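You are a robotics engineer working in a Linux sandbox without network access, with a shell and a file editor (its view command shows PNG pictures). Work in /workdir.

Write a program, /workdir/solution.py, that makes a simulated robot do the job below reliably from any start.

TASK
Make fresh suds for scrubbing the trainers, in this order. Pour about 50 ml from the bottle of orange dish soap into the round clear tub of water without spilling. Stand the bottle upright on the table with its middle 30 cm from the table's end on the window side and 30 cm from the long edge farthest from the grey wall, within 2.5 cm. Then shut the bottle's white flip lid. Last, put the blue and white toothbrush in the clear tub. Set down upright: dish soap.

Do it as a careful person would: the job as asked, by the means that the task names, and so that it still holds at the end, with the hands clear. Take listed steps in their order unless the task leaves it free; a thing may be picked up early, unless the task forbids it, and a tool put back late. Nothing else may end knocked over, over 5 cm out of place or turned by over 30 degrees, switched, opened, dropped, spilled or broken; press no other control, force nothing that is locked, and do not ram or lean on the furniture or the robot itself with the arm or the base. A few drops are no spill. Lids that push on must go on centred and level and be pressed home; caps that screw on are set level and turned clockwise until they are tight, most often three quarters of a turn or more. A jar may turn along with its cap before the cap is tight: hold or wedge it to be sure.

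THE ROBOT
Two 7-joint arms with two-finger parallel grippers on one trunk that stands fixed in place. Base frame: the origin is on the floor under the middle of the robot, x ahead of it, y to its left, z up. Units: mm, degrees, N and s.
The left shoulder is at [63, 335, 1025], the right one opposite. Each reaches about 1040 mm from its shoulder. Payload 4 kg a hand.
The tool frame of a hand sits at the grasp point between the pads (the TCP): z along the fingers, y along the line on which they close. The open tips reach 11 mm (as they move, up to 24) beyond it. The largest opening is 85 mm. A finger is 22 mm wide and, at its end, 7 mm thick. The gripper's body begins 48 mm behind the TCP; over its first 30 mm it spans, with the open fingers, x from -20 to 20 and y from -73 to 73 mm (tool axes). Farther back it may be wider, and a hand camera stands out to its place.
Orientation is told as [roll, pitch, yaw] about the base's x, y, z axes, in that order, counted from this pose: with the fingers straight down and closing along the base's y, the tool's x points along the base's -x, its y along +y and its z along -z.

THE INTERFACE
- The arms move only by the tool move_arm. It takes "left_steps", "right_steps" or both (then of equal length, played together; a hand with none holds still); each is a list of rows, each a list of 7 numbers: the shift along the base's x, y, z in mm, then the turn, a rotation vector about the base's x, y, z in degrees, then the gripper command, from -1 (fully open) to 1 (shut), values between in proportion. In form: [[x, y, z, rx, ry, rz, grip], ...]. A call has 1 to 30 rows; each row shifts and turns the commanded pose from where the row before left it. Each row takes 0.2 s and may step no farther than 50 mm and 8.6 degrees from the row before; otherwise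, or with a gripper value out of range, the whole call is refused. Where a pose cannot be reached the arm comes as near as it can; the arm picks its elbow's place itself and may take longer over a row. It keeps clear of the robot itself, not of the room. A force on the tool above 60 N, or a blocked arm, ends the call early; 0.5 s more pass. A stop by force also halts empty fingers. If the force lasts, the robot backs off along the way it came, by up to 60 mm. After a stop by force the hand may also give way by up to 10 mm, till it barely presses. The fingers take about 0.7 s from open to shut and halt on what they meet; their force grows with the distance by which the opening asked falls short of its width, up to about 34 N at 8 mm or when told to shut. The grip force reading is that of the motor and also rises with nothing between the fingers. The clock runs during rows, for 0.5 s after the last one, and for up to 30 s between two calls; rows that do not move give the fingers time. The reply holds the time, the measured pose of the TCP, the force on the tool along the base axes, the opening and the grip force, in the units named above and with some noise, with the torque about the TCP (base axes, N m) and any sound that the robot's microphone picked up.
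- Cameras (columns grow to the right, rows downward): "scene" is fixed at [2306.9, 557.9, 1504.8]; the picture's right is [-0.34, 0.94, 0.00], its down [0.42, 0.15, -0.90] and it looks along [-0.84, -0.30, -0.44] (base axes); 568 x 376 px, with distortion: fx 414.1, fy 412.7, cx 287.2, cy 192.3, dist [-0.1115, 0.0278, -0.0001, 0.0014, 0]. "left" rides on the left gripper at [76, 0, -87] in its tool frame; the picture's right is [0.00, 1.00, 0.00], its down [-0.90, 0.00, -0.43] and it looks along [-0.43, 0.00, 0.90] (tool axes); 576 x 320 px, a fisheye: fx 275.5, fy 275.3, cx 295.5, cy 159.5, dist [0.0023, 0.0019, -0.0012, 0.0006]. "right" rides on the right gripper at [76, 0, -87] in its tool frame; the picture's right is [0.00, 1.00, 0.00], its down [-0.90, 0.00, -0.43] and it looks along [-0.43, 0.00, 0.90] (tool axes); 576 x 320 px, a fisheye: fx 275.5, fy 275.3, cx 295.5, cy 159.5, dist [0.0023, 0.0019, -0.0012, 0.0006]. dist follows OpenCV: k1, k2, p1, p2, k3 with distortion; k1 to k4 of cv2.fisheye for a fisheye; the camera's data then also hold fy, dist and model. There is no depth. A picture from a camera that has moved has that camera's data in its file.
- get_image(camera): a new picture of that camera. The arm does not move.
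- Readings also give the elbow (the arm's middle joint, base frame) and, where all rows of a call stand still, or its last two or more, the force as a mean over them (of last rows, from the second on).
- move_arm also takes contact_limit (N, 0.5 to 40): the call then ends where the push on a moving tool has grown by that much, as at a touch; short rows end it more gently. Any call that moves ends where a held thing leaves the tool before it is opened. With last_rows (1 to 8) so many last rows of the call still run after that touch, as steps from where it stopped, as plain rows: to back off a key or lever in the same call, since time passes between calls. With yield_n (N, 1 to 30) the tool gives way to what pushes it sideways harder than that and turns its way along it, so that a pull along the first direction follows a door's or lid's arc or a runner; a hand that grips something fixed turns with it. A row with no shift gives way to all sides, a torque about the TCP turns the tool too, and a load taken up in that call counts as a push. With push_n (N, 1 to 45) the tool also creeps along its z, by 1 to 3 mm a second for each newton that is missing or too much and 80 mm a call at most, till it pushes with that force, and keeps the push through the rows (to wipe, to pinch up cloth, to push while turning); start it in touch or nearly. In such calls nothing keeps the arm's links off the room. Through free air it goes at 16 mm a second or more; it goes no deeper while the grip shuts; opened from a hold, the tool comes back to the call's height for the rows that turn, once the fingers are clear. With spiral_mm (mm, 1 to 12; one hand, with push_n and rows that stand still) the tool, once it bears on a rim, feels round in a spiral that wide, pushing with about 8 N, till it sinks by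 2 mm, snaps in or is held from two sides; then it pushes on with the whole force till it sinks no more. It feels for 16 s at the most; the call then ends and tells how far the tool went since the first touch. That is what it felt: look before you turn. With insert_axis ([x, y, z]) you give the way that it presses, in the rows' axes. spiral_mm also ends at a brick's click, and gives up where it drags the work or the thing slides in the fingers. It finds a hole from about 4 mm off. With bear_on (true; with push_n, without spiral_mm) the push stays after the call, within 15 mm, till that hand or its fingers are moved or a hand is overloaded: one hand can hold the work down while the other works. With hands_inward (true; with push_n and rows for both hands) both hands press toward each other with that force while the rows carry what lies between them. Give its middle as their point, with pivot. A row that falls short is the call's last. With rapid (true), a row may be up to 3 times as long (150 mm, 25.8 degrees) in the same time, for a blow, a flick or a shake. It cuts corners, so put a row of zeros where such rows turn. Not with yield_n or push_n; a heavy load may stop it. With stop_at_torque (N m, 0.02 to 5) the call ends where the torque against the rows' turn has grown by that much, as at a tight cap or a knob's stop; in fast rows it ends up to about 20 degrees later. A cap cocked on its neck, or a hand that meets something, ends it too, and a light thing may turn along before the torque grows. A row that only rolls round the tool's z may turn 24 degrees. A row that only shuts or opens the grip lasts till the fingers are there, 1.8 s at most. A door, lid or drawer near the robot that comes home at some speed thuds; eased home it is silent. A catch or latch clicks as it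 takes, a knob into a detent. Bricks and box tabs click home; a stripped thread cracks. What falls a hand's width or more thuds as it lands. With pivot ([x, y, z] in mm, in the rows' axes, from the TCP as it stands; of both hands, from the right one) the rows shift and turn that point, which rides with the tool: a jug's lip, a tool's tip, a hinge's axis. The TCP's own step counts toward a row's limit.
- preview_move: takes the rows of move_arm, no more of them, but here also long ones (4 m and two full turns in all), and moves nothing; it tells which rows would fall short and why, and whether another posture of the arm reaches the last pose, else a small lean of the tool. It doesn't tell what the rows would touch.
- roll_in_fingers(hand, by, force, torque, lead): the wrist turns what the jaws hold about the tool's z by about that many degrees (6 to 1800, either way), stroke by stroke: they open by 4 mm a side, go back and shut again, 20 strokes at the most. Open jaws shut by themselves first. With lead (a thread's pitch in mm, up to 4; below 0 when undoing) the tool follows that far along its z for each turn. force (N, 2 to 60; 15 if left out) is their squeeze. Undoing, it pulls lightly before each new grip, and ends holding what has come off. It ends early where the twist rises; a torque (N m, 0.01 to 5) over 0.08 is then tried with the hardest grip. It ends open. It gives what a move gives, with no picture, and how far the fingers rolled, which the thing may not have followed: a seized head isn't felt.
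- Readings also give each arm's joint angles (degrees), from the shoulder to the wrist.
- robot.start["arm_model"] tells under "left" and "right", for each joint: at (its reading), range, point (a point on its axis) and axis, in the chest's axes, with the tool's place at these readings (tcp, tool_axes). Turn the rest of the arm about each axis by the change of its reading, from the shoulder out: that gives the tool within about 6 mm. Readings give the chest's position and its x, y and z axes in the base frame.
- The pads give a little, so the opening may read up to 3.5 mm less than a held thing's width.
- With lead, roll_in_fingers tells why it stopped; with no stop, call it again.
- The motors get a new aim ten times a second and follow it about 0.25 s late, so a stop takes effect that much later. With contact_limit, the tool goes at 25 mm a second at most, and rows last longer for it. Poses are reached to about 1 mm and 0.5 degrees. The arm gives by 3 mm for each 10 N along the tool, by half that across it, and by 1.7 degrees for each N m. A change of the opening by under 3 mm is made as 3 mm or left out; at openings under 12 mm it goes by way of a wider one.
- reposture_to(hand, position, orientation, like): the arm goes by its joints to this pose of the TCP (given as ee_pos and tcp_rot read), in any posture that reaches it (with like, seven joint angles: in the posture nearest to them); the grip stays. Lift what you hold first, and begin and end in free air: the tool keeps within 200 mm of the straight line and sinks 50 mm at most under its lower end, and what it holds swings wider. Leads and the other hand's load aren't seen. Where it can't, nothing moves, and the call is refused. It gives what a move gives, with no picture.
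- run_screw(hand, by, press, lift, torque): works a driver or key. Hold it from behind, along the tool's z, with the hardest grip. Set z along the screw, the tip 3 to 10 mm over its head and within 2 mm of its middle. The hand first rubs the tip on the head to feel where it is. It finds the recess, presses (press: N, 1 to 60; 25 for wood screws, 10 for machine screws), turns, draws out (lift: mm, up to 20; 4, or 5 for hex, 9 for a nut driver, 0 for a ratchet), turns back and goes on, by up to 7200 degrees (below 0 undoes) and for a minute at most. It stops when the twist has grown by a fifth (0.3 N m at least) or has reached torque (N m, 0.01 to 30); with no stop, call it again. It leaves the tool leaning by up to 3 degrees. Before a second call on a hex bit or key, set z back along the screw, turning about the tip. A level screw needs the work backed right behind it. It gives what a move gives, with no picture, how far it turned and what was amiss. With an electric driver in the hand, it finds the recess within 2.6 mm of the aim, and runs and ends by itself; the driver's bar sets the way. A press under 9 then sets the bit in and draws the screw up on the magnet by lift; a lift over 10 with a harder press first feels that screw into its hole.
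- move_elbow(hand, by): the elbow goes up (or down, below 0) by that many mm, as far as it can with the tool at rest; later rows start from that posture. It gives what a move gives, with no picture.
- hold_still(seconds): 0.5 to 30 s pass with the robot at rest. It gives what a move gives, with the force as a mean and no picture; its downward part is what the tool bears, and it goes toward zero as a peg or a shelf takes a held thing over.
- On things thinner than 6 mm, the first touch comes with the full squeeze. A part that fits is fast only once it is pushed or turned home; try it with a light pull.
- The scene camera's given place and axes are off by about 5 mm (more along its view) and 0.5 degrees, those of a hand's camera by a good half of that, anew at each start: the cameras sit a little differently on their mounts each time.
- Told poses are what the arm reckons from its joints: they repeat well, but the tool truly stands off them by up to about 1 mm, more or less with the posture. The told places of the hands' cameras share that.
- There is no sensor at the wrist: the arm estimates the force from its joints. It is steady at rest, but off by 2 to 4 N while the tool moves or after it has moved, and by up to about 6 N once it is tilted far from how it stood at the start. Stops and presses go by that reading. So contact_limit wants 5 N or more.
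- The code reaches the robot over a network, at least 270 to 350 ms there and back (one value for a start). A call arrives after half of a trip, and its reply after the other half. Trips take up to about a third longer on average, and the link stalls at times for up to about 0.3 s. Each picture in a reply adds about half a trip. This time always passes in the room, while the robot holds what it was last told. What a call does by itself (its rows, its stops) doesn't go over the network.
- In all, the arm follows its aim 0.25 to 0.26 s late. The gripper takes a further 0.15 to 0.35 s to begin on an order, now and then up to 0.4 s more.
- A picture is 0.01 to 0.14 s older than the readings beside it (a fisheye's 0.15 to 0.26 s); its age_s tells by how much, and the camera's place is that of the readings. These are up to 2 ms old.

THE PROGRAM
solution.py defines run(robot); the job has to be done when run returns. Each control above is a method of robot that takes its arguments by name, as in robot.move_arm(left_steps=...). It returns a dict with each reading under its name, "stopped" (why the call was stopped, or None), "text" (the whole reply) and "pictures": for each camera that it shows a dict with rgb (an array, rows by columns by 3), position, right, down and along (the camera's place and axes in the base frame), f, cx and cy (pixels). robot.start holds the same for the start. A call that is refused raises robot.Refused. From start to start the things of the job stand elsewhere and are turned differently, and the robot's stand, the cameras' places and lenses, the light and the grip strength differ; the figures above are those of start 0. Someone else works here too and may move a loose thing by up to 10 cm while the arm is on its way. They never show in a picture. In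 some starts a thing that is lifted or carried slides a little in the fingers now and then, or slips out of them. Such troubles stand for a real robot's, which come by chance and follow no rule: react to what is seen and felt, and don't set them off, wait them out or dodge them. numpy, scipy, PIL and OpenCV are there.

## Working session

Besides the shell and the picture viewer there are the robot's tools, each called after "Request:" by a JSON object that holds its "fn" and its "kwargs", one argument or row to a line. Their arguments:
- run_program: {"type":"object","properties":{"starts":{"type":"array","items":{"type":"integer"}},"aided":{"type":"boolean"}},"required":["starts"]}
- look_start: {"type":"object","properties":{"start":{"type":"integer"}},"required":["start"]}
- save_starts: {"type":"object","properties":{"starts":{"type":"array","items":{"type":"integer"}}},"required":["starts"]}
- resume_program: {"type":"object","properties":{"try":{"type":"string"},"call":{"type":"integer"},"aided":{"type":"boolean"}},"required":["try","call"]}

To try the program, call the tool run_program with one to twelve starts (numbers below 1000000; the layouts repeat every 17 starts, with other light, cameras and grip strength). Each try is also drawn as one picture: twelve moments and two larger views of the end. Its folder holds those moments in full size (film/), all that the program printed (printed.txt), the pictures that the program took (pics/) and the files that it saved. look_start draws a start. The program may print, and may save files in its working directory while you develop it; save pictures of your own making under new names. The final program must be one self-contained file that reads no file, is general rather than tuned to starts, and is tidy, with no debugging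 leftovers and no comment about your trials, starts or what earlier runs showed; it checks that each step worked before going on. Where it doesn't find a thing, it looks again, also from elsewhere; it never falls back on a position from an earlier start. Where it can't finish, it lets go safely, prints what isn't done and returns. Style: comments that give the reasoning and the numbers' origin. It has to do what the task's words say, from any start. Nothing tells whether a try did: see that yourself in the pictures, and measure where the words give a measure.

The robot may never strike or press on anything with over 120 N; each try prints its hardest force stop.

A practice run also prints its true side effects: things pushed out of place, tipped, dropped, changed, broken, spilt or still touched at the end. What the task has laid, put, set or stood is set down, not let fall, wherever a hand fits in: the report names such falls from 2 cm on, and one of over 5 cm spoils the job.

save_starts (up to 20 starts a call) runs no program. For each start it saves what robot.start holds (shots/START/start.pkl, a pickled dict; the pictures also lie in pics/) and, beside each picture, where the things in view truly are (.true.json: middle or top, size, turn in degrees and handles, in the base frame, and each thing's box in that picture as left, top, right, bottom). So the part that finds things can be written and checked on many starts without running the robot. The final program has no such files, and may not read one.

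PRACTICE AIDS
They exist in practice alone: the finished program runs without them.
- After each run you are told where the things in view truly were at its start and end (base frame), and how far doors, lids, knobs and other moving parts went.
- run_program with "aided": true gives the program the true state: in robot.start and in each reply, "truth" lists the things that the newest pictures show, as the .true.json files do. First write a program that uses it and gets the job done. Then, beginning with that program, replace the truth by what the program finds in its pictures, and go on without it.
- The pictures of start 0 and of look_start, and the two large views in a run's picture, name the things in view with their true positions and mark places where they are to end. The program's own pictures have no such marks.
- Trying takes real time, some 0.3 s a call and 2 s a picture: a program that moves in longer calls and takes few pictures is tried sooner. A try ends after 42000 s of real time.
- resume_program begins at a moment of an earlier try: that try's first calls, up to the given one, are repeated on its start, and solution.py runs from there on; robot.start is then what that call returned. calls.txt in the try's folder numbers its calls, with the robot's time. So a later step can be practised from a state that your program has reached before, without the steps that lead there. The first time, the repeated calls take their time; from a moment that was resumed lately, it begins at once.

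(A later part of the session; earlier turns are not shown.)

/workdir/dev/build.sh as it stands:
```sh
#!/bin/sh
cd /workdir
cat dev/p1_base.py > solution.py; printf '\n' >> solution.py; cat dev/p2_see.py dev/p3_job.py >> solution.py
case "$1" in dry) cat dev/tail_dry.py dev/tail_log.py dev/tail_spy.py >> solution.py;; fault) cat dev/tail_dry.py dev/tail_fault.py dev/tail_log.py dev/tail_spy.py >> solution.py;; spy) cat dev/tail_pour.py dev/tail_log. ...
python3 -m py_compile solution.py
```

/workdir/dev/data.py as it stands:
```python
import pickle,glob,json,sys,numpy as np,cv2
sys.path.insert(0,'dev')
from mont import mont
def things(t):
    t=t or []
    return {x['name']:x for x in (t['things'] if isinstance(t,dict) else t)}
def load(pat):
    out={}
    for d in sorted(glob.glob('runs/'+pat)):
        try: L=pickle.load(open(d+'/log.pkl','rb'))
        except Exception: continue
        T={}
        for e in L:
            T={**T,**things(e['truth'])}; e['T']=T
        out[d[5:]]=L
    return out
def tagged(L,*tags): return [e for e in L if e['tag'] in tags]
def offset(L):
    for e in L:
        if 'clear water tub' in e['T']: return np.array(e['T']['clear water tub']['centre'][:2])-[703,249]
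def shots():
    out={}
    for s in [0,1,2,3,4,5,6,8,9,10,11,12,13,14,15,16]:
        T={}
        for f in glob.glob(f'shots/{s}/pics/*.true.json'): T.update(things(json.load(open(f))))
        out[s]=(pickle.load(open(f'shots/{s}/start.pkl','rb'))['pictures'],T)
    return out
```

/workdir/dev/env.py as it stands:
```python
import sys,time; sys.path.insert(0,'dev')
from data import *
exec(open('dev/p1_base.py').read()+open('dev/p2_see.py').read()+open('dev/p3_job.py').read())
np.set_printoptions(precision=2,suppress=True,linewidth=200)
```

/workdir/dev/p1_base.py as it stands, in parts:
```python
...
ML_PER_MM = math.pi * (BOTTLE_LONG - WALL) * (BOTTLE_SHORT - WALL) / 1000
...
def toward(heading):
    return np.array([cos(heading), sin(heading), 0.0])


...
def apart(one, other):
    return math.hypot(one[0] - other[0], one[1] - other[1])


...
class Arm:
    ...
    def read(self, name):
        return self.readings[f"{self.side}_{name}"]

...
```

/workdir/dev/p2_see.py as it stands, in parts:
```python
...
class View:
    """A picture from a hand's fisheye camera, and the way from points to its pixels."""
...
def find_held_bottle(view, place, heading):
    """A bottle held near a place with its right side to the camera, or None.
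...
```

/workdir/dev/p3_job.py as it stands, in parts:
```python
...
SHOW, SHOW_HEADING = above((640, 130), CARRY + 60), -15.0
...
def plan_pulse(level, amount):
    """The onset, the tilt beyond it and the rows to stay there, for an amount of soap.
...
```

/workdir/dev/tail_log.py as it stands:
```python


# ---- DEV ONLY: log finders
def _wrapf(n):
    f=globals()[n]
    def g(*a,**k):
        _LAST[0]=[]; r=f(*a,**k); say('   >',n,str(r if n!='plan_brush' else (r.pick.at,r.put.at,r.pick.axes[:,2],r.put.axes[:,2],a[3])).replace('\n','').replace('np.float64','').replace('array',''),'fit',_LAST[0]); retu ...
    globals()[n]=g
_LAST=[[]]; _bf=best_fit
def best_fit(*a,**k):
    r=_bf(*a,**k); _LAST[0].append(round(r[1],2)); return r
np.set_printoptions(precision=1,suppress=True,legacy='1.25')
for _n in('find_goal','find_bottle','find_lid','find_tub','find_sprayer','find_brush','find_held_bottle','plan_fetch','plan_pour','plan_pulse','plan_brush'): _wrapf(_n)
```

```bash
cd /workdir && sh dev/build.sh && cp solution.py dev/final_v1.py && tail -22 solution.py
```

```text
        if self.right in self.holds:
            self.set_down(self.right, self.goal)


def run(robot):
    job = Job(robot)
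    steps = [("pouring the soap", job.pour_soap),
             ("standing the bottle", job.stand_bottle),
             ("shutting the lid", job.shut_lid),
             ("putting the toothbrush in the tub", job.put_brush)]
    for done, (name, step) in enumerate(steps):
        try:
            flaw = step()
        except Trouble as trouble:
            print(f"Stopped: {trouble}.")
            print("Not done: " + "; ".join(name for name, _ in steps[done:]) + ".")
            try:
                job.free_hands()
            except Trouble as further:
                print(f"The bottle could not be set down: {further}.")
            return
        print(f"Not as asked: {name}: {flaw}." if flaw else f"Done: {name}.")
```

Request:
{"fn": "run_program", "kwargs": {
  "starts": [102,103,104,105,106,107,108,110],
  "aided": false
}}

```text
start 102: the program ran to its end; ended at 281 s after 108 calls; force stops 0; side effects: none; picture: runs/018_start102/film.png
truly, at the start (base frame, mm): dish soap bottle middle [612.0, -36.0, 843.0], turned -72.0 degrees; clear water tub middle [703.0, 249.0, 748.0], turned 180.0 degrees; shoe washing table top [997.0, -15.0, 720.0], turned 180.0 degrees; dish soap flip lid middle [619.0, -57.0, 987.0], turned to 88.0 degrees (shut 0.0, open 150.0); blue toothbrush middle [576.0, 210.0, 728.0], turned -52.0 degrees; water sprayer trigger middle [569.0, 148.0, 908.0], turned to -0.0 degrees (shut 0.0, open 24.0); clear water sprayer middle [576.0, 108.0, 837.0], turned -80.0 degrees; red brush pot middle [532.0, -168.0, 763.0], turned 180.0 degrees; green brush pot middle [632.0, -150.0, 763.0], turned 180.0 degrees
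truly, at the end (base frame, mm): dish soap bottle middle [799.0, -200.0, 843.0], turned -137.0 degrees; clear water tub middle [701.0, 251.0, 748.0], turned -180.0 degrees; shoe washing table top [997.0, -15.0, 720.0], turned 180.0 degrees; dish soap flip lid middle [799.0, -200.0, 973.0], turned to -0.0 degrees (shut 0.0, open 150.0); blue toothbrush middle [680.0, 279.0, 766.0], turned -59.0 degrees; water sprayer trigger middle [569.0, 148.0, 908.0], turned to -0.0 degrees (shut 0.0, open 24.0); clear water sprayer middle [576.0, 108.0, 837.0], turned -80.0 degrees; green brush pot middle [632.0, -150.0, 763.0], turned 180.0 degrees; red brush pot middle [532.0, -168.0, 763.0], turned 180.0 degrees; beige shoelace middle [604.0, 339.0, 723.0]; beige shoelace middle [598.0, 344.0, 722.0]
truly, parts that move: dish soap flip lid turns from 0 (shut) to 150 (open) degrees: 88 at the start, -0 to 88.3 on the way, -0 at the end; water sprayer trigger turns from 0 (shut) to 24 (open) degrees: -0 at the start, -0 to -0 on the way, -0 at the end; white right trainer tongue turns from 0 (shut) to 150 (open) degrees: 150 at the start, 150 to 150 on the way, 150 at the end
The level has sunk by 14.4 mm: 47 ml are poured.
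Done: pouring the soap.
Done: standing the bottle.
Done: shutting the lid.
Done: putting the toothbrush in the tub.

start 103: the program ran to its end; ended at 319 s after 121 calls; force stops 0; side effects: none; picture: runs/018_start103/film.png
truly, at the start (base frame, mm): dish soap bottle middle [796.0, -109.0, 843.0], turned -72.0 degrees; clear water tub middle [703.0, 249.0, 748.0], turned 180.0 degrees; shoe washing table top [997.0, -15.0, 720.0], turned 180.0 degrees; dish soap flip lid middle [803.0, -130.0, 987.0], turned to 88.0 degrees (shut 0.0, open 150.0); blue toothbrush middle [504.0, 265.0, 728.0], turned -92.0 degrees; water sprayer trigger middle [569.0, 148.0, 908.0], turned to -0.0 degrees (shut 0.0, open 24.0); clear water sprayer middle [576.0, 108.0, 837.0], turned -80.0 degrees
truly, at the end (base frame, mm): dish soap bottle middle [798.0, -197.0, 843.0], turned -135.0 degrees; clear water tub middle [699.0, 256.0, 748.0], turned 180.0 degrees; shoe washing table top [997.0, -15.0, 720.0], turned 180.0 degrees; dish soap flip lid middle [798.0, -197.0, 973.0], turned to -0.0 degrees (shut 0.0, open 150.0); blue toothbrush middle [679.0, 283.0, 775.0], turned -49.0 degrees; water sprayer trigger middle [569.0, 148.0, 908.0], turned to -0.0 degrees (shut 0.0, open 24.0); clear water sprayer middle [576.0, 108.0, 837.0], turned -80.0 degrees; red brush pot middle [532.0, -168.0, 763.0], turned 180.0 degrees; green brush pot middle [632.0, -150.0, 763.0], turned 180.0 degrees; beige shoelace middle [604.0, 339.0, 723.0]; beige shoelace middle [598.0, 344.0, 722.0]
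truly, parts that move: dish soap flip lid turns from 0 (shut) to 150 (open) degrees: 88 at the start, -0 to 88.3 on the way, -0 at the end; water sprayer trigger turns from 0 (shut) to 24 (open) degrees: -0 at the start, -0 to -0 on the way, -0 at the end; white left trainer tongue turns from 0 (shut) to 150 (open) degrees: 45.8 at the start, 45.8 to 45.8 on the way, 45.8 at the end; white right trainer tongue turns from 0 (shut) to 150 (open) degrees: 150 at the start, 150 to 150 on the way, 150 at the end
The level has sunk by 15.3 mm: 50 ml are poured.
Done: pouring the soap.
Done: standing the bottle.
Done: shutting the lid.
Done: putting the toothbrush in the tub.

start 104: the program ran to its end; ended at 291 s after 108 calls; force stops 0; side effects: none; picture: runs/018_start104/film.png
truly, at the start (base frame, mm): dish soap bottle middle [653.0, 90.0, 843.0], turned -72.0 degrees; clear water tub middle [753.0, 349.0, 748.0], turned 180.0 degrees; shoe washing table top [1047.0, 85.0, 720.0], turned 180.0 degrees; blue toothbrush middle [602.0, 368.0, 729.0], turned 111.0 degrees; water sprayer trigger middle [619.0, 248.0, 908.0], turned to -0.0 degrees (shut 0.0, open 24.0); red brush pot middle [582.0, -68.0, 763.0], turned 180.0 degrees; clear water sprayer middle [626.0, 208.0, 837.0], turned -80.0 degrees; green brush pot middle [682.0, -50.0, 763.0], turned 180.0 degrees
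truly, at the end (base frame, mm): dish soap bottle middle [839.0, -100.0, 843.0], turned -134.0 degrees; clear water tub middle [758.0, 350.0, 748.0], turned 180.0 degrees; shoe washing table top [1047.0, 85.0, 720.0], turned 180.0 degrees; dish soap flip lid middle [839.0, -100.0, 973.0], turned to -0.0 degrees (shut 0.0, open 150.0); blue toothbrush middle [786.0, 373.0, 776.0], turned -124.0 degrees; water sprayer trigger middle [619.0, 248.0, 908.0], turned to -0.0 degrees (shut 0.0, open 24.0); clear water sprayer middle [626.0, 208.0, 837.0], turned -80.0 degrees; red brush pot middle [582.0, -68.0, 763.0], turned 180.0 degrees; green brush pot middle [682.0, -50.0, 763.0], turned 180.0 degrees; beige shoelace middle [654.0, 439.0, 723.0]; beige shoelace middle [649.0, 445.0, 722.0]
truly, parts that move: water sprayer trigger turns from 0 (shut) to 24 (open) degrees: -0 at the start, -0 to -0 on the way, -0 at the end; dish soap flip lid turns from 0 (shut) to 150 (open) degrees: 88 at the start, -0 to 88.3 on the way, -0 at the end; white right trainer tongue turns from 0 (shut) to 150 (open) degrees: 150 at the start, 150 to 150 on the way, 150 at the end
The level has sunk by 17.0 mm: 56 ml are poured.
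Done: pouring the soap.
Done: standing the bottle.
Done: shutting the lid.
Done: putting the toothbrush in the tub.

start 105: the program ran to its end; ended at 275 s after 108 calls; force stops 0; side effects: none; picture: runs/018_start105/film.png
truly, at the start (base frame, mm): dish soap bottle middle [633.0, 23.0, 843.0], turned -72.0 degrees; clear water tub middle [803.0, 299.0, 748.0], turned 180.0 degrees; shoe washing table top [1097.0, 35.0, 720.0], turned 180.0 degrees; dish soap flip lid middle [640.0, 2.0, 987.0], turned to 88.0 degrees (shut 0.0, open 150.0); blue toothbrush middle [656.0, 460.0, 728.0], turned 41.0 degrees; water sprayer trigger middle [669.0, 198.0, 908.0], turned to -0.0 degrees (shut 0.0, open 24.0); clear water sprayer middle [676.0, 158.0, 837.0], turned -80.0 degrees
truly, at the end (base frame, mm): dish soap bottle middle [898.0, -148.0, 843.0], turned -135.0 degrees; clear water tub middle [803.0, 299.0, 748.0], turned 180.0 degrees; shoe washing table top [1097.0, 35.0, 720.0], turned 180.0 degrees; dish soap flip lid middle [898.0, -148.0, 973.0], turned to -0.0 degrees (shut 0.0, open 150.0); blue toothbrush middle [785.0, 327.0, 770.0], turned -43.0 degrees; water sprayer trigger middle [669.0, 198.0, 908.0], turned to -0.0 degrees (shut 0.0, open 24.0); clear water sprayer middle [676.0, 158.0, 837.0], turned -80.0 degrees; green brush pot middle [732.0, -100.0, 763.0], turned 180.0 degrees; red brush pot middle [632.0, -118.0, 763.0], turned 180.0 degrees; beige shoelace middle [704.0, 389.0, 723.0]; beige shoelace middle [699.0, 394.0, 722.0]
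truly, parts that move: dish soap flip lid turns from 0 (shut) to 150 (open) degrees: 88 at the start, -0 to 88.2 on the way, -0 at the end; water sprayer trigger turns from 0 (shut) to 24 (open) degrees: -0 at the start, -0 to -0 on the way, -0 at the end; white right trainer tongue turns from 0 (shut) to 150 (open) degrees: 150 at the start, 150 to 150 on the way, 150 at the end
The level has sunk by 14.6 mm: 48 ml are poured.
Done: pouring the soap.
Done: standing the bottle.
Done: shutting the lid.
Done: putting the toothbrush in the tub.

start 106: the program ran to its end; ended at 246 s after 98 calls; force stops 0; side effects: none; picture: runs/018_start106/film.png
truly, at the start (base frame, mm): dish soap bottle middle [788.0, -159.0, 843.0], turned -72.0 degrees; clear water tub middle [753.0, 199.0, 748.0], turned 180.0 degrees; shoe washing table top [1047.0, -65.0, 720.0], turned 180.0 degrees; dish soap flip lid middle [795.0, -180.0, 987.0], turned to 88.0 degrees (shut 0.0, open 150.0); blue toothbrush middle [592.0, 204.0, 728.0], turned -48.0 degrees; water sprayer trigger middle [619.0, 98.0, 908.0], turned to -0.0 degrees (shut 0.0, open 24.0); clear water sprayer middle [626.0, 58.0, 837.0], turned -80.0 degrees
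truly, at the end (base frame, mm): dish soap bottle middle [842.0, -243.0, 843.0], turned -134.0 degrees; clear water tub middle [753.0, 199.0, 748.0], turned 180.0 degrees; shoe washing table top [1047.0, -65.0, 720.0], turned 180.0 degrees; dish soap flip lid middle [842.0, -243.0, 973.0], turned to -0.0 degrees (shut 0.0, open 150.0); blue toothbrush middle [765.0, 228.0, 769.0], turned -121.0 degrees; water sprayer trigger middle [619.0, 98.0, 908.0], turned to -0.0 degrees (shut 0.0, open 24.0); clear water sprayer middle [626.0, 58.0, 837.0], turned -80.0 degrees; red brush pot middle [582.0, -218.0, 763.0], turned 180.0 degrees; green brush pot middle [682.0, -200.0, 763.0], turned 180.0 degrees; beige shoelace middle [648.0, 294.0, 722.0]; beige shoelace middle [654.0, 289.0, 723.0]
truly, parts that move: dish soap flip lid turns from 0 (shut) to 150 (open) degrees: 88 at the start, -0 to 88.2 on the way, -0 at the end; water sprayer trigger turns from 0 (shut) to 24 (open) degrees: -0 at the start, -0 to -0 on the way, -0 at the end; white right trainer tongue turns from 0 (shut) to 150 (open) degrees: 150 at the start, 150 to 150 on the way, 150 at the end; white left trainer tongue turns from 0 (shut) to 150 (open) degrees: 45.8 at the start, 45.8 to 45.8 on the way, 45.8 at the end
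The level has sunk by 15.6 mm: 51 ml are poured.
Done: pouring the soap.
Done: standing the bottle.
Done: shutting the lid.
Done: putting the toothbrush in the tub.

start 107: the program ran to its end; ended at 283 s after 110 calls; force stops 0; side effects: none; picture: runs/018_start107/film.png
truly, at the start (base frame, mm): dish soap bottle middle [790.0, -96.0, 843.0], turned -72.0 degrees; clear water tub middle [753.0, 249.0, 748.0], turned 180.0 degrees; shoe washing table top [1047.0, -15.0, 720.0], turned 180.0 degrees; dish soap flip lid middle [797.0, -117.0, 987.0], turned to 88.0 degrees (shut 0.0, open 150.0); blue toothbrush middle [579.0, 292.0, 730.0], turned 75.0 degrees; water sprayer trigger middle [619.0, 148.0, 908.0], turned to -0.0 degrees (shut 0.0, open 24.0); clear water sprayer middle [626.0, 108.0, 837.0], turned -80.0 degrees
truly, at the end (base frame, mm): dish soap bottle middle [845.0, -199.0, 843.0], turned -134.0 degrees; clear water tub middle [753.0, 249.0, 748.0], turned -180.0 degrees; shoe washing table top [1047.0, -15.0, 720.0], turned 180.0 degrees; dish soap flip lid middle [845.0, -199.0, 973.0], turned to -0.0 degrees (shut 0.0, open 150.0); blue toothbrush middle [742.0, 279.0, 769.0], turned -63.0 degrees; water sprayer trigger middle [619.0, 148.0, 908.0], turned to -0.0 degrees (shut 0.0, open 24.0); clear water sprayer middle [626.0, 108.0, 837.0], turned -80.0 degrees; red brush pot middle [582.0, -168.0, 763.0], turned 180.0 degrees; green brush pot middle [682.0, -150.0, 763.0], turned 180.0 degrees; beige shoelace middle [654.0, 339.0, 723.0]; beige shoelace middle [648.0, 344.0, 722.0]
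truly, parts that move: dish soap flip lid turns from 0 (shut) to 150 (open) degrees: 88 at the start, -0 to 88.3 on the way, -0 at the end; water sprayer trigger turns from 0 (shut) to 24 (open) degrees: -0 at the start, -0 to -0 on the way, -0 at the end; white right trainer tongue turns from 0 (shut) to 150 (open) degrees: 150 at the start, 150 to 150 on the way, 150 at the end
The level has sunk by 18.2 mm: 60 ml are poured.
Done: pouring the soap.
Done: standing the bottle.
Done: shutting the lid.
Done: putting the toothbrush in the tub.

start 108: the program ran to its end; ended at 280 s after 108 calls; force stops 0; side effects: none; picture: runs/018_start108/film.png
truly, at the start (base frame, mm): dish soap bottle middle [641.0, 7.0, 843.0], turned -72.0 degrees; clear water tub middle [703.0, 249.0, 748.0], turned 180.0 degrees; shoe washing table top [997.0, -15.0, 720.0], turned 180.0 degrees; dish soap flip lid middle [648.0, -14.0, 987.0], turned to 88.0 degrees (shut 0.0, open 150.0); blue toothbrush middle [538.0, 285.0, 731.0], turned -92.0 degrees; water sprayer trigger middle [569.0, 148.0, 908.0], turned to -0.0 degrees (shut 0.0, open 24.0); clear water sprayer middle [576.0, 108.0, 837.0], turned -80.0 degrees
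truly, at the end (base frame, mm): dish soap bottle middle [797.0, -199.0, 843.0], turned -136.0 degrees; clear water tub middle [704.0, 243.0, 748.0], turned 178.0 degrees; shoe washing table top [997.0, -15.0, 720.0], turned 180.0 degrees; dish soap flip lid middle [797.0, -199.0, 973.0], turned to -0.0 degrees (shut 0.0, open 150.0); blue toothbrush middle [744.0, 258.0, 768.0], turned -150.0 degrees; water sprayer trigger middle [569.0, 148.0, 908.0], turned to -0.0 degrees (shut 0.0, open 24.0); clear water sprayer middle [576.0, 108.0, 837.0], turned -80.0 degrees; green brush pot middle [632.0, -150.0, 763.0], turned 180.0 degrees; red brush pot middle [532.0, -168.0, 763.0], turned 180.0 degrees; beige shoelace middle [604.0, 338.0, 723.0]; beige shoelace middle [599.0, 340.0, 722.0]
truly, parts that move: dish soap flip lid turns from 0 (shut) to 150 (open) degrees: 88 at the start, -0 to 88.3 on the way, -0 at the end; water sprayer trigger turns from 0 (shut) to 24 (open) degrees: -0 at the start, -0 to -0 on the way, -0 at the end; white right trainer tongue turns from 0 (shut) to 150 (open) degrees: 150 at the start, 150 to 150 on the way, 150 at the end
The level has sunk by 15.1 mm: 50 ml are poured.
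Done: pouring the soap.
Done: standing the bottle.
Done: shutting the lid.
Done: putting the toothbrush in the tub.

start 110: the program ran to its end; ended at 235 s after 96 calls; force stops 0; side effects: none; picture: runs/018_start110/film.png
truly, at the start (base frame, mm): dish soap bottle middle [641.0, -43.0, 843.0], turned -72.0 degrees; clear water tub middle [703.0, 199.0, 748.0], turned -180.0 degrees; shoe washing table top [997.0, -65.0, 720.0], turned -180.0 degrees; dish soap flip lid middle [648.0, -64.0, 987.0], turned to 88.0 degrees (shut 0.0, open 150.0); blue toothbrush middle [581.0, 367.0, 728.0], turned 34.0 degrees; water sprayer trigger middle [569.0, 98.0, 908.0], turned to -0.0 degrees (shut 0.0, open 24.0); clear water sprayer middle [576.0, 58.0, 837.0], turned -80.0 degrees; red brush pot middle [532.0, -218.0, 763.0], turned -180.0 degrees; green brush pot middle [632.0, -200.0, 763.0], turned -180.0 degrees
truly, at the end (base frame, mm): dish soap bottle middle [796.0, -248.0, 843.0], turned -134.0 degrees; clear water tub middle [707.0, 201.0, 748.0], turned -180.0 degrees; shoe washing table top [997.0, -65.0, 720.0], turned -180.0 degrees; dish soap flip lid middle [796.0, -248.0, 973.0], turned to -0.0 degrees (shut 0.0, open 150.0); blue toothbrush middle [735.0, 219.0, 772.0], turned -157.0 degrees; water sprayer trigger middle [569.0, 98.0, 908.0], turned to -0.0 degrees (shut 0.0, open 24.0); clear water sprayer middle [576.0, 58.0, 837.0], turned -80.0 degrees; red brush pot middle [532.0, -218.0, 763.0], turned -180.0 degrees; green brush pot middle [632.0, -200.0, 763.0], turned -180.0 degrees; beige shoelace middle [596.0, 294.0, 724.0]; beige shoelace middle [601.0, 293.0, 722.0]
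truly, parts that move: dish soap flip lid turns from 0 (shut) to 150 (open) degrees: 88 at the start, -0 to 88.2 on the way, -0 at the end; water sprayer trigger turns from 0 (shut) to 24 (open) degrees: -0 at the start, -0 to -0 on the way, -0 at the end; white right trainer tongue turns from 0 (shut) to 150 (open) degrees: 150 at the start, 150 to 150 on the way, 150 at the end
The level has sunk by 15.7 mm: 52 ml are poured.
Done: pouring the soap.
Done: standing the bottle.
Done: shutting the lid.
Done: putting the toothbrush in the tub.
```

```bash
cd /workdir; ls runs/018_start107 runs/018_start107/pics | head -70; sed -n 25,62p runs/018_start107/calls.txt | cut -c1-220; cat runs/018_start107/pics/$(ls runs/018_start107/pics | grep json | tail -1)
```

```text
runs/018_start107:
calls.txt
film
film.png
pics
printed.txt
solution.py

runs/018_start107/pics:
000_left.json
000_left.png
000_right.json
000_right.png
000_scene.json
000_scene.png
005_right.json
005_right.png
006_right.json
006_right.png
009_left.json
009_left.png
010_right.json
010_right.png
011_left.json
011_left.png
019_right.json
019_right.png
022_right.json
022_right.png
040_right.json
040_right.png
046_right.json
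046_right.png
060_right.json
060_right.png
065_right.json
065_right.png
077_right.json
077_right.png
096_right.json
096_right.png
098_right.json
098_right.png
111_right.json
111_right.png
116_right.json
116_right.png
117_left.json
117_left.png
118_left.json
118_left.png
119_left.json
119_left.png
121_left.json
121_left.png
129_right.json
129_right.png
136_left.json
136_left.png
138_right.json
138_right.png
25 58.7 s move_arm
26 60.2 s move_arm
27 62.4 s move_arm
28 65.8 s move_arm
29 68.4 s move_arm
30 70.3 s hold_still
31 70.6 s get_image
32 74.1 s move_arm
33 78.6 s move_arm
34 80.8 s move_arm
35 81.2 s get_image
36 84.4 s move_arm
37 86.8 s hold_still
38 90.0 s move_arm
39 92.3 s hold_still
40 97.4 s move_arm
41 99.7 s move_arm
42 102.8 s move_arm
43 111.6 s hold_still
44 112.0 s get_image
45 116.3 s move_arm
46 121.5 s move_arm
47 123.8 s move_arm
48 124.1 s get_image
49 127.4 s move_arm
50 129.8 s hold_still
51 133.0 s move_arm
52 135.3 s hold_still
53 140.4 s move_arm
54 142.8 s move_arm
55 145.9 s move_arm
56 154.8 s hold_still
57 155.1 s get_image
58 158.2 s move_arm
59 161.6 s move_arm
60 163.1 s move_arm
61 165.5 s move_arm
62 167.7 s move_arm
{"position": [646.7, -204.1, 1120.2], "right": [0.042, -0.9991, -0.0024], "down": [-0.8184, -0.033, -0.5737], "along": [0.5731, 0.026, -0.8191], "f": 275.5, "cx": 295.5, "cy": 159.5, "fy": 275.3, "dist": [0.0023, 0.0019, -0.0012, 0.0006], "model": "fisheye", "age_s": 0.199}
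```

```bash
cd /workdir && cat dev/tail_pour.py; for s in 0 3 9 18 31 33; do echo == $s; grep "plan_pulse\|find_held\|LEVEL\|pulse" runs/015_start$s/dbg.txt | sed "s/ F=.* w=/ w=/; s/ el=.*//" | cut -c1-190; done
```

```text
# ---- DEV ONLY: pictures round the pulse
_pulse0=Job.pulse
def _pl(self,tip,*a):
    say('PULSE',a,self.holds[self.left]); _pulse0(self,tip,*a); TAG[0]='afterpulse'; self.right.look()
Job.pulse=_pl
_measure0=Job.measure
def _ms(self,settle):
    if settle>5:
        l=_measure0(self,8); say('LEVEL8',l); l=_measure0(self,5); say('LEVEL17',l); settle=5
    l=_measure0(self,settle); say('LEVEL',l,self.holds[self.left]); return l
Job.measure=_ms
== 0
   > find_held_bottle (([ 638.5,  130.4, 1061.1]), -1.1571049338078696, 93.9952667435701) fit [0.53]
LEVEL 93.9952667435701 Hold(height=104.82611742834715, deep=-0.9867119625242816, askew=0.0, dip=11.157104933807869)
   > plan_pulse (92.52449225866872, 5.214337651232762, 7) fit []
#37 [185] t=84.8 pour_once/_pl/pulse/move 10 left p=[780.0, 384.4, 894.3] w=54.0 q=[-5, 67, 22, 102, 31, -90, 64]
#38 [233] t=87.1 pour_soap/pour_once/_pl/pulse/wait hold_still right p=[598.9, 27.2, 1067.6] w=85.1 q=[-24, 42, -58, 104, 95, -16, -47]
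#39 [649] t=90.5 pour_soap/pour_once/_pl/pulse 12 left p=[780.3, 385.1, 895.1] w=54.0 q=[-7, 65, 20, 103, 33, -86, 56]
#40 [712] t=92.8 pour_soap/pour_once/_pl/pulse/wait hold_still right p=[598.9, 27.2, 1067.6] w=85.1 q=[-24, 42, -58, 104, 95, -16, -47]
#41 [714] PIC 12 right afterpulse
   > find_held_bottle (([ 638.6,  130.4, 1064.8]), 0.23717036580676845, 81.85514547422247) fit [0.51]
LEVEL8 81.85514547422247
   > find_held_bottle (([ 640. ,  130. , 1065.1]), 0.2911365056002922, 82.02955241404663) fit [0.55]
LEVEL17 82.02955241404663
   > find_held_bottle (([ 640.7,  129.8, 1065.2]), -0.47969954022229677, 81.74076637781917) fit [0.54]
LEVEL 81.74076637781917 Hold(height=104.63243179823162, deep=-1.0030275100009445, askew=0.0, dip=11.108497602623105)
   > plan_pulse (93.79896029670681, 7.025657224337169, 0) fit []
#59 [892] t=144.5 pour_once/_pl/pulse/move 10 left p=[772.1, 379.5, 894.1] w=54.0 q=[-5, 67, 22, 104, 30, -92, 67]
#60 [941] t=146.8 pour_soap/pour_once/_pl/pulse/wait hold_still right p=[591.3, 21.8, 1067.2] w=85.1 q=[-26, 43, -62, 105, 94, -14, -44]
#61 [1109] t=148.6 pour_soap/pour_once/_pl/pulse 5 left p=[771.9, 380.0, 894.7] w=54.0 q=[-7, 65, 19, 104, 33, -88, 59]
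#62 [1223] t=150.9 pour_soap/pour_once/_pl/pulse/wait hold_still right p=[591.3, 21.7, 1067.2] w=85.1 q=[-26, 43, -62, 105, 94, -14, -44]
#63 [1225] PIC 17 right afterpulse
   > find_held_bottle (([ 639.4,  130.2, 1064.1]), -0.0240401562768918, 79.4305565072587) fit [0.55]
LEVEL8 79.4305565072587
   > find_held_bottle (([ 639.4,  130.2, 1065.3]), 0.25509708977612316, 78.79201828234511) fit [0.55]
LEVEL17 78.79201828234511
   > find_held_bottle (([ 640.5,  129.9, 1064.4]), -0.22706742017277326, 79.17955907214862) fit [0.55]
LEVEL 79.17955907214862 Hold(height=104.90745467368137, deep=-0.6446893204669175, askew=0.0, dip=11.104508089296646)
== 3
   > find_held_bottle (([ 643. ,  129.2, 1064.5]), -1.6933790923732337, 122.11708551360027) fit [0.55]
LEVEL 122.11708551360027 Hold(height=101.77294375836796, deep=-4.174417070383592, askew=0.0, dip=11.693379092373235)
   > plan_pulse (89.59982310658557, 5.214337651232762, 7) fit []
#36 [180] t=87.2 pour_once/_pl/pulse/move 9 left p=[875.2, 435.3, 894.7] w=54.1 q=[-7, 73, 27, 79, 32, -77, 47]
#37 [253] t=89.5 pour_soap/pour_once/_pl/pulse/wait hold_still right p=[695.9, 72.9, 1067.3] w=85.1 q=[-3, 44, -32, 82, 106, -29, -68]
#38 [687] t=92.9 pour_soap/pour_once/_pl/pulse 12 left p=[875.5, 435.8, 895.1] w=54.1 q=[-8, 71, 25, 79, 35, -74, 38]
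#39 [746] t=95.2 pour_soap/pour_once/_pl/pulse/wait hold_still right p=[695.9, 72.9, 1067.3] w=85.1 q=[-3, 44, -32, 82, 106, -29, -68]
#40 [748] PIC 12 right afterpulse
   > find_held_bottle (([ 643.9,  128.9, 1051.3]), -4.208518971974144, 111.95869764048054) fit [0.54]
LEVEL8 111.95869764048054
   > find_held_bottle (([ 640.9,  129.7, 1064.6]), -0.5748778251505033, 112.17122989745266) fit [0.54]
LEVEL17 112.17122989745266
   > find_held_bottle (([ 639.7,  130.1, 1066.1]), 0.3724797888381166, 111.49082757104131) fit [0.54]
LEVEL 111.49082757104131 Hold(height=115.149307782204, deep=-0.2901096560160929, askew=0.0, dip=16.104296100659763)
   > plan_pulse (90.7049539326117, 5.507048573592351, 1) fit []
#58 [922] t=148.9 pour_once/_pl/pulse/move 9 left p=[871.9, 423.2, 894.3] w=54.1 q=[-16, 69, 5, 84, 34, -68, 67]
#59 [981] t=151.3 pour_soap/pour_once/_pl/pulse/wait hold_still right p=[695.3, 75.2, 1067.4] w=85.1 q=[-2, 44, -31, 82, 105, -29, -68]
#60 [1204] t=153.3 pour_soap/pour_once/_pl/pulse 6 left p=[871.4, 423.5, 895.8] w=54.1 q=[-17, 67, 3, 84, 37, -64, 58]
#61 [1269] t=155.6 pour_soap/pour_once/_pl/pulse/wait hold_still right p=[695.3, 75.1, 1067.4] w=85.1 q=[-2, 44, -31, 82, 105, -29, -68]
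#62 [1271] PIC 17 right afterpulse
   > find_held_bottle (([ 644.2,  128.9, 1055.9]), -3.4221514529559327, 108.04962141902438) fit [0.55]
LEVEL8 108.04962141902438
   > find_held_bottle (([ 640.8,  129.8, 1064.8]), -0.8126603443762139, 108.35670463083471) fit [0.54]
LEVEL17 108.35670463083471
   > find_held_bottle (([ 639.6,  130.1, 1065.5]), 0.01991801454989288, 107.99852717103701) fit [0.55]
LEVEL 107.99852717103701 Hold(height=124.27313888422927, deep=3.6876672192470044, askew=0.0, dip=20.319189883442014)
== 9
   > find_held_bottle (([ 644. ,  128.9, 1063.6]), -1.787786639645811, 107.05012045344576) fit [0.55]
LEVEL 107.05012045344576 Hold(height=101.40068931988547, deep=-5.4715511700732105, askew=0.0, dip=11.78778663964581)
   > plan_pulse (91.16678747284163, 5.214337651232762, 7) fit []
#36 [167] t=85.0 pour_once/_pl/pulse/move 9 left p=[775.8, 489.1, 895.1] w=54.0 q=[-15, 69, 26, 94, 39, -91, 56]
#37 [217] t=87.4 pour_soap/pour_once/_pl/pulse/wait hold_still right p=[597.9, 126.0, 1068.0] w=85.2 q=[-9, 45, -58, 98, 59, -7, -15]
#38 [612] t=90.6 pour_soap/pour_once/_pl/pulse 12 left p=[775.3, 489.3, 895.3] w=54.0 q=[-16, 67, 24, 95, 42, -88, 48]
#39 [727] t=92.9 pour_soap/pour_once/_pl/pulse/wait hold_still right p=[597.9, 126.0, 1068.0] w=85.2 q=[-9, 45, -58, 98, 59, -7, -15]
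#40 [731] PIC 12 right afterpulse
   > find_held_bottle (([ 644.3,  128.8, 1052.9]), -4.442076706220828, 95.38310636184805) fit [0.55]
LEVEL8 95.38310636184805
   > find_held_bottle (([ 639.3,  130.2, 1065.2]), 0.6144168557362475, 95.9042614326179) fit [0.56]
LEVEL17 95.9042614326179
   > find_held_bottle (([ 640.4,  129.9, 1064.9]), -0.29923932888830657, 95.49094133123313) fit [0.55]
LEVEL 95.49094133123313 Hold(height=113.55217573482594, deep=-1.2018492088164163, askew=0.0, dip=15.914685819018699)
   > plan_pulse (92.36894210155175, 3.5328223942635804, 1) fit []
#58 [918] t=144.4 pour_once/_pl/pulse/move 10 left p=[775.6, 476.6, 894.9] w=54.0 q=[-22, 65, 9, 98, 41, -82, 71]
#59 [966] t=146.7 pour_soap/pour_once/_pl/pulse/wait hold_still right p=[599.7, 126.2, 1067.7] w=85.2 q=[-10, 47, -60, 97, 58, -6, -12]
#60 [1176] t=148.8 pour_soap/pour_once/_pl/pulse 6 left p=[775.4, 476.7, 894.9] w=54.0 q=[-24, 64, 7, 99, 42, -78, 62]
#61 [1246] t=151.1 pour_soap/pour_once/_pl/pulse/wait hold_still right p=[599.4, 126.3, 1067.5] w=85.2 q=[-10, 47, -60, 97, 58, -6, -12]
#62 [1248] PIC 17 right afterpulse
   > find_held_bottle (([ 642.8,  129.2, 1059.7]), -2.5533187233661265, 92.44543434725011) fit [0.55]
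LEVEL8 92.44543434725011
   > find_held_bottle (([ 639.5,  130.1, 1064.8]), 0.17982134704010816, 92.37063019959383) fit [0.53]
LEVEL17 92.37063019959383
   > find_held_bottle (([ 639.2,  130.2, 1064.8]), 0.5356708137208362, 92.42652070462914) fit [0.56]
LEVEL 92.42652070462914 Hold(height=119.40137746125863, deep=0.4656531725399195, askew=0.0, dip=17.75251238162388)
== 18
   > find_held_bottle (([ 645.5,  128.5, 1067.1]), -1.2294994852987464, 113.9833680135132) fit [0.52]
LEVEL 113.9833680135132 Hold(height=98.80966092250054, deep=-7.56119030656513, askew=0.0, dip=11.229499485298746)
   > plan_pulse (90.44572972659462, 5.214337651232762, 7) fit []
#36 [188] t=85.8 pour_once/_pl/pulse/move 9 left p=[780.0, 393.8, 894.1] w=54.3 q=[-4, 68, 25, 102, 30, -91, 59]
#37 [241] t=88.2 pour_soap/pour_once/_pl/pulse/wait hold_still right p=[602.2, 27.9, 1067.6] w=84.7 q=[-14, 35, -40, 104, 88, -28, -47]
#38 [649] t=91.5 pour_soap/pour_once/_pl/pulse 12 left p=[779.7, 394.3, 895.0] w=54.3 q=[-6, 66, 23, 102, 34, -87, 51]
#39 [730] t=93.8 pour_soap/pour_once/_pl/pulse/wait hold_still right p=[602.2, 27.9, 1067.6] w=84.7 q=[-14, 35, -40, 104, 88, -28, -47]
#40 [733] PIC 12 right afterpulse
   > find_held_bottle (([ 639.5,  130.1, 1064.5]), 0.3299214756356157, 102.06340389955224) fit [0.53]
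LEVEL8 102.06340389955224
   > find_held_bottle (([ 640.3,  129.9, 1066.3]), -0.489645621782107, 101.45049245351936) fit [0.52]
LEVEL17 101.45049245351936
   > find_held_bottle (([ 640. ,  130. , 1064.2]), -0.10102377233483663, 102.0131373815536) fit [0.52]
LEVEL 102.0131373815536 Hold(height=99.1769745487951, deep=-7.471818189830553, askew=0.0, dip=11.490247403780074)
   > plan_pulse (91.69063371231843, 8.4, 0) fit []
#58 [892] t=145.6 pour_once/_pl/pulse/move 9 left p=[777.0, 392.8, 894.5] w=54.3 q=[-8, 66, 19, 102, 33, -88, 66]
#59 [941] t=147.9 pour_soap/pour_once/_pl/pulse/wait hold_still right p=[599.4, 27.8, 1067.2] w=84.7 q=[-15, 35, -41, 104, 88, -27, -46]
#60 [1178] t=150.6 pour_soap/pour_once/_pl/pulse 5 left p=[776.7, 392.8, 893.0] w=54.3 q=[-10, 65, 17, 103, 35, -85, 58]
#61 [1205] t=152.9 pour_soap/pour_once/_pl/pulse/wait hold_still right p=[599.4, 27.8, 1067.2] w=84.7 q=[-15, 35, -41, 104, 88, -27, -46]
#62 [1207] PIC 17 right afterpulse
   > find_held_bottle (([ 637.7,  130.6, 1065.2]), 0.7310813096964393, 99.59200111555035) fit [0.52]
LEVEL8 99.59200111555035
   > find_held_bottle (([ 640.4,  129.9, 1064.8]), 0.04827712477168496, 100.05964939554617) fit [0.5]
LEVEL17 100.05964939554617
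   > find_held_bottle (([ 640.5,  129.9, 1065.5]), -0.10730723790458631, 99.6394135306625) fit [0.53]
LEVEL 99.6394135306625 Hold(height=98.35708209441395, deep=-7.863207775537661, askew=0.0, dip=10.818196207216538)
== 31
   > find_held_bottle (([ 635.7,  131.1, 1058.8]), 0.717898859092095, 115.69410097226225) fit [0.54]
LEVEL 115.69410097226225 Hold(height=106.35369163790318, deep=-0.8241369081148743, askew=0.0, dip=9.282101140907905)
   > plan_pulse (90.26781349888472, 5.214337651232762, 7) fit []
#36 [171] t=84.9 pour_once/_pl/pulse/move 9 left p=[877.5, 332.2, 895.3] w=54.1 q=[6, 72, 31, 84, 23, -77, 48]
#37 [192] t=87.2 pour_soap/pour_once/_pl/pulse/wait hold_still right p=[697.2, -24.0, 1068.3] w=85.1 q=[-11, 41, -28, 86, 107, -40, -66]
#38 [601] t=90.6 pour_soap/pour_once/_pl/pulse 12 left p=[877.5, 332.7, 895.3] w=54.1 q=[4, 71, 28, 84, 26, -75, 41]
#39 [687] t=92.9 pour_soap/pour_once/_pl/pulse/wait hold_still right p=[697.2, -24.0, 1068.3] w=85.1 q=[-11, 41, -28, 86, 107, -40, -66]
#40 [692] PIC 12 right afterpulse
   > find_held_bottle (([ 640.2,  129.9, 1065.6]), -0.6142785126672258, 104.53564509380622) fit [0.55]
LEVEL8 104.53564509380622
   > find_held_bottle (([ 640.9,  129.8, 1064.7]), -0.46164106333943805, 105.22412854434731) fit [0.54]
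LEVEL17 105.22412854434731
   > find_held_bottle (([ 638.9,  130.3, 1065.2]), 0.7258994785960133, 104.68975718750013) fit [0.55]
LEVEL 104.68975718750013 Hold(height=105.99709778655752, deep=-0.7356785690368285, askew=0.0, dip=9.632121238318557)
   > plan_pulse (91.41226525249998, 4.6543872777796835, 1) fit []
#58 [827] t=144.0 pour_once/_pl/pulse/move 9 left p=[876.4, 326.9, 894.4] w=54.1 q=[2, 71, 23, 85, 26, -75, 56]
#59 [854] t=146.3 pour_soap/pour_once/_pl/pulse/wait hold_still right p=[696.8, -29.1, 1067.7] w=85.1 q=[-12, 41, -28, 86, 107, -40, -65]
#60 [1128] t=149.1 pour_soap/pour_once/_pl/pulse 6 left p=[876.3, 326.7, 894.4] w=54.1 q=[0, 69, 21, 85, 28, -72, 48]
#61 [1164] t=151.5 pour_soap/pour_once/_pl/pulse/wait hold_still right p=[696.8, -29.1, 1067.7] w=85.1 q=[-12, 41, -28, 86, 107, -40, -65]
#62 [1166] PIC 17 right afterpulse
   > find_held_bottle (([ 641.1,  129.7, 1064.7]), -0.5532228210950637, 101.22731165375549) fit [0.54]
LEVEL8 101.22731165375549
   > find_held_bottle (([ 639.5,  130.1, 1064.7]), -0.15433948606899872, 101.6230780126084) fit [0.54]
LEVEL17 101.6230780126084
   > find_held_bottle (([ 640. ,  130. , 1065.3]), 0.17627384413090405, 101.2132788115425) fit [0.54]
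LEVEL 101.2132788115425 Hold(height=105.89515556270106, deep=-0.3908158326747161, askew=0.0, dip=10.163409701351716)
== 33
   > find_held_bottle (([ 638.3,  130.5, 1061.4]), -0.9326784031606405, 95.1643038993384) fit [0.59]
LEVEL 95.1643038993384 Hold(height=103.8049149116058, deep=-1.0214176822296979, askew=0.0, dip=10.93267840316064)
   > plan_pulse (92.4029123944688, 5.214337651232762, 7) fit []
#36 [160] t=84.7 pour_once/_pl/pulse/move 10 left p=[825.3, 332.7, 894.6] w=54.0 q=[6, 70, 29, 96, 22, -85, 57]
#37 [207] t=87.0 pour_soap/pour_once/_pl/pulse/wait hold_still right p=[644.2, -25.8, 1067.1] w=85.3 q=[-20, 38, -40, 97, 103, -33, -58]
#38 [673] t=91.0 pour_soap/pour_once/_pl/pulse 12 left p=[825.1, 332.5, 894.4] w=54.0 q=[4, 68, 27, 97, 24, -82, 49]
#39 [712] t=93.3 pour_soap/pour_once/_pl/pulse/wait hold_still right p=[644.1, -25.8, 1067.2] w=85.3 q=[-20, 38, -40, 97, 103, -33, -58]
#40 [716] PIC 12 right afterpulse
   > find_held_bottle (([ 641.2,  129.7, 1060.8]), -2.056298858286273, 79.5623591391045) fit [0.6]
LEVEL8 79.5623591391045
   > find_held_bottle (([ 640. ,  130. , 1065.1]), -0.20150783294984798, 79.51697548260952) fit [0.6]
LEVEL17 79.51697548260952
   > find_held_bottle (([ 641. ,  129.7, 1064.8]), -0.2305980480074973, 79.46390595813077) fit [0.6]
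LEVEL 79.46390595813077 Hold(height=108.21754649578689, deep=1.933183356035296, askew=0.0, dip=13.421083142404257)
```

```bash
cd /workdir && cat > dev/t11.py <<'E'
exec(open('dev/env.py').read())
import os,re
from PIL import Image
from multiprocessing import Pool
def pic(f):
    d=json.load(open(f)); d['rgb']=np.array(Image.open(f[:-5]+'.png').convert('RGB')); return d
def one(d):
    out=[os.path.basename(d)]
    calls=[l.split() for l in open(d+'/calls.txt') if re.match(r'\d+ [\d.]+ s',l)]
    T=[float(c[1]) for c in calls]; N=[c[3] for c in calls]
    dur=[T[i]-T[i-1] for i in range(1,len(N)-1) if N[i]=='move_arm' and N[i-1]=='hold_still' and N[i+1]=='hold_still']
    waits=[T[i]-T[i-1] for i in range(1,len(N)) if N[i]=='hold_still']
    L=[]
    for f in sorted(glob.glob(d+'/pics/*_right.json')):
        p=json.load(open(f))
        if abs(p['along'][2])<0.35 and apart(p['position'],SHOW-230*toward(SHOW_HEADING+90))<10:
            r=find_held_bottle(View(pic(f)),SHOW,SHOW_HEADING); L.append(r)
    poured=0
    for k in range(len(L)-1):
        a=min(50-poured,37.5); on,bey,rows=plan_pulse(L[k][2],a); got=(L[k][2]-L[k+1][2])*ML_PER_MM; poured+=got
        out.append('| lvl %.0f aim %.1f got %.1f (%.2f) bey %.1f rows %d extra %.1fs slide %.0f'%(L[k][2],a,got,got/a,bey,rows,dur[k]-(rows+5)*.2-.5-(min(waits)-2),SHOW[2]-L[k+1][0][2]))
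    return ' '.join(out)
if __name__=='__main__':
    for r in Pool(4).map(one,sorted(glob.glob('runs/'+sys.argv[1]))): print(r)
E
python3 dev/t11.py '018*'; python3 - <<'E'
import re,glob
# any move whose duration is well over rows*0.2+0.5+trip, in logged runs
for f in sorted(glob.glob('/workdir/runs/015*/dbg.txt')):
    last=None; out=[]
    for l in open(f):
        m=re.match(r'#(\d+) \[\d+\] t=([\d.]+) (\S+) (\S+) ',l)
        if m:
            t=float(m[2])
            if last and m[4].isdigit() and int(m[1])==last[1]+1: out.append((m[3].split('/')[-2][:6]+'/'+m[3].split('/')[-1][:4],int(m[4]),round(t-last[0]-int(m[4])*.2-.85,1)))
            last=(t,int(m[1]))
    print(f[14:-8],[o for o in out if 'pulse' in o[0] or 'puls' in o[0] or 'pour' in o[0]])
E
```

```text
018_start102 | lvl 116 aim 37.5 got 22.5 (0.60) bey 5.9 rows 6 extra 0.5s slide 1 | lvl 109 aim 27.5 got 24.7 (0.90) bey 5.9 rows 4 extra 0.5s slide 0
018_start103 | lvl 113 aim 37.5 got 37.3 (0.99) bey 5.9 rows 6 extra 0.5s slide 20 | lvl 102 aim 12.7 got 6.9 (0.55) bey 6.4 rows 1 extra 0.5s slide 25 | lvl 100 aim 5.8 got 5.9 (1.02) bey 4.1 rows 0 extra 1.2s slide 3
018_start104 | lvl 117 aim 37.5 got 35.7 (0.95) bey 5.9 rows 6 extra 1.4s slide 2 | lvl 106 aim 14.3 got 20.2 (1.41) bey 4.0 rows 2 extra 0.6s slide 18
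018_start105 | lvl 114 aim 37.5 got 34.4 (0.92) bey 5.9 rows 6 extra 0.5s slide 3 | lvl 103 aim 15.6 got 13.7 (0.88) bey 4.8 rows 2 extra 0.7s slide 13
018_start106 | lvl 90 aim 37.5 got 51.1 (1.36) bey 5.9 rows 6 extra 0.5s slide 0
018_start107 | lvl 94 aim 37.5 got 29.8 (0.79) bey 5.9 rows 6 extra 0.6s slide -0 | lvl 85 aim 20.2 got 29.9 (1.48) bey 4.8 rows 3 extra 1.2s slide -0
018_start108 | lvl 104 aim 37.5 got 28.3 (0.76) bey 5.9 rows 6 extra 0.7s slide 0 | lvl 95 aim 21.7 got 21.4 (0.99) bey 5.5 rows 3 extra 0.5s slide 0
018_start110 | lvl 94 aim 37.5 got 51.7 (1.38) bey 5.9 rows 6 extra 0.6s slide -0
015_start0 [('pour_o/move', 1, 0.1), ('pour_o/move', 18, -0.1), ('_pl/puls', 12, 0.2), ('pour_o/move', 18, 0.7), ('_pl/puls', 5, -0.1)]
015_start18 [('pour_o/move', 18, 0.1), ('_pl/puls', 12, 0.0), ('pour_o/move', 19, 0.1), ('_pl/puls', 5, 0.8)]
015_start3 [('pour_o/move', 19, 0.8), ('_pl/puls', 12, 0.2), ('pour_o/move', 19, 0.2), ('_pl/puls', 6, -0.1)]
015_start31 [('pour_o/move', 19, 0.1), ('_pl/puls', 12, 0.1), ('pour_o/move', 19, -0.1), ('_pl/puls', 6, 0.7)]
015_start33 [('pour_o/move', 19, 0.1), ('_pl/puls', 12, 0.7)]
015_start9 [('pour_o/move', 18, -0.0), ('_pl/puls', 12, -0.1), ('pour_o/move', 19, -0.1), ('_pl/puls', 6, 0.1)]
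```

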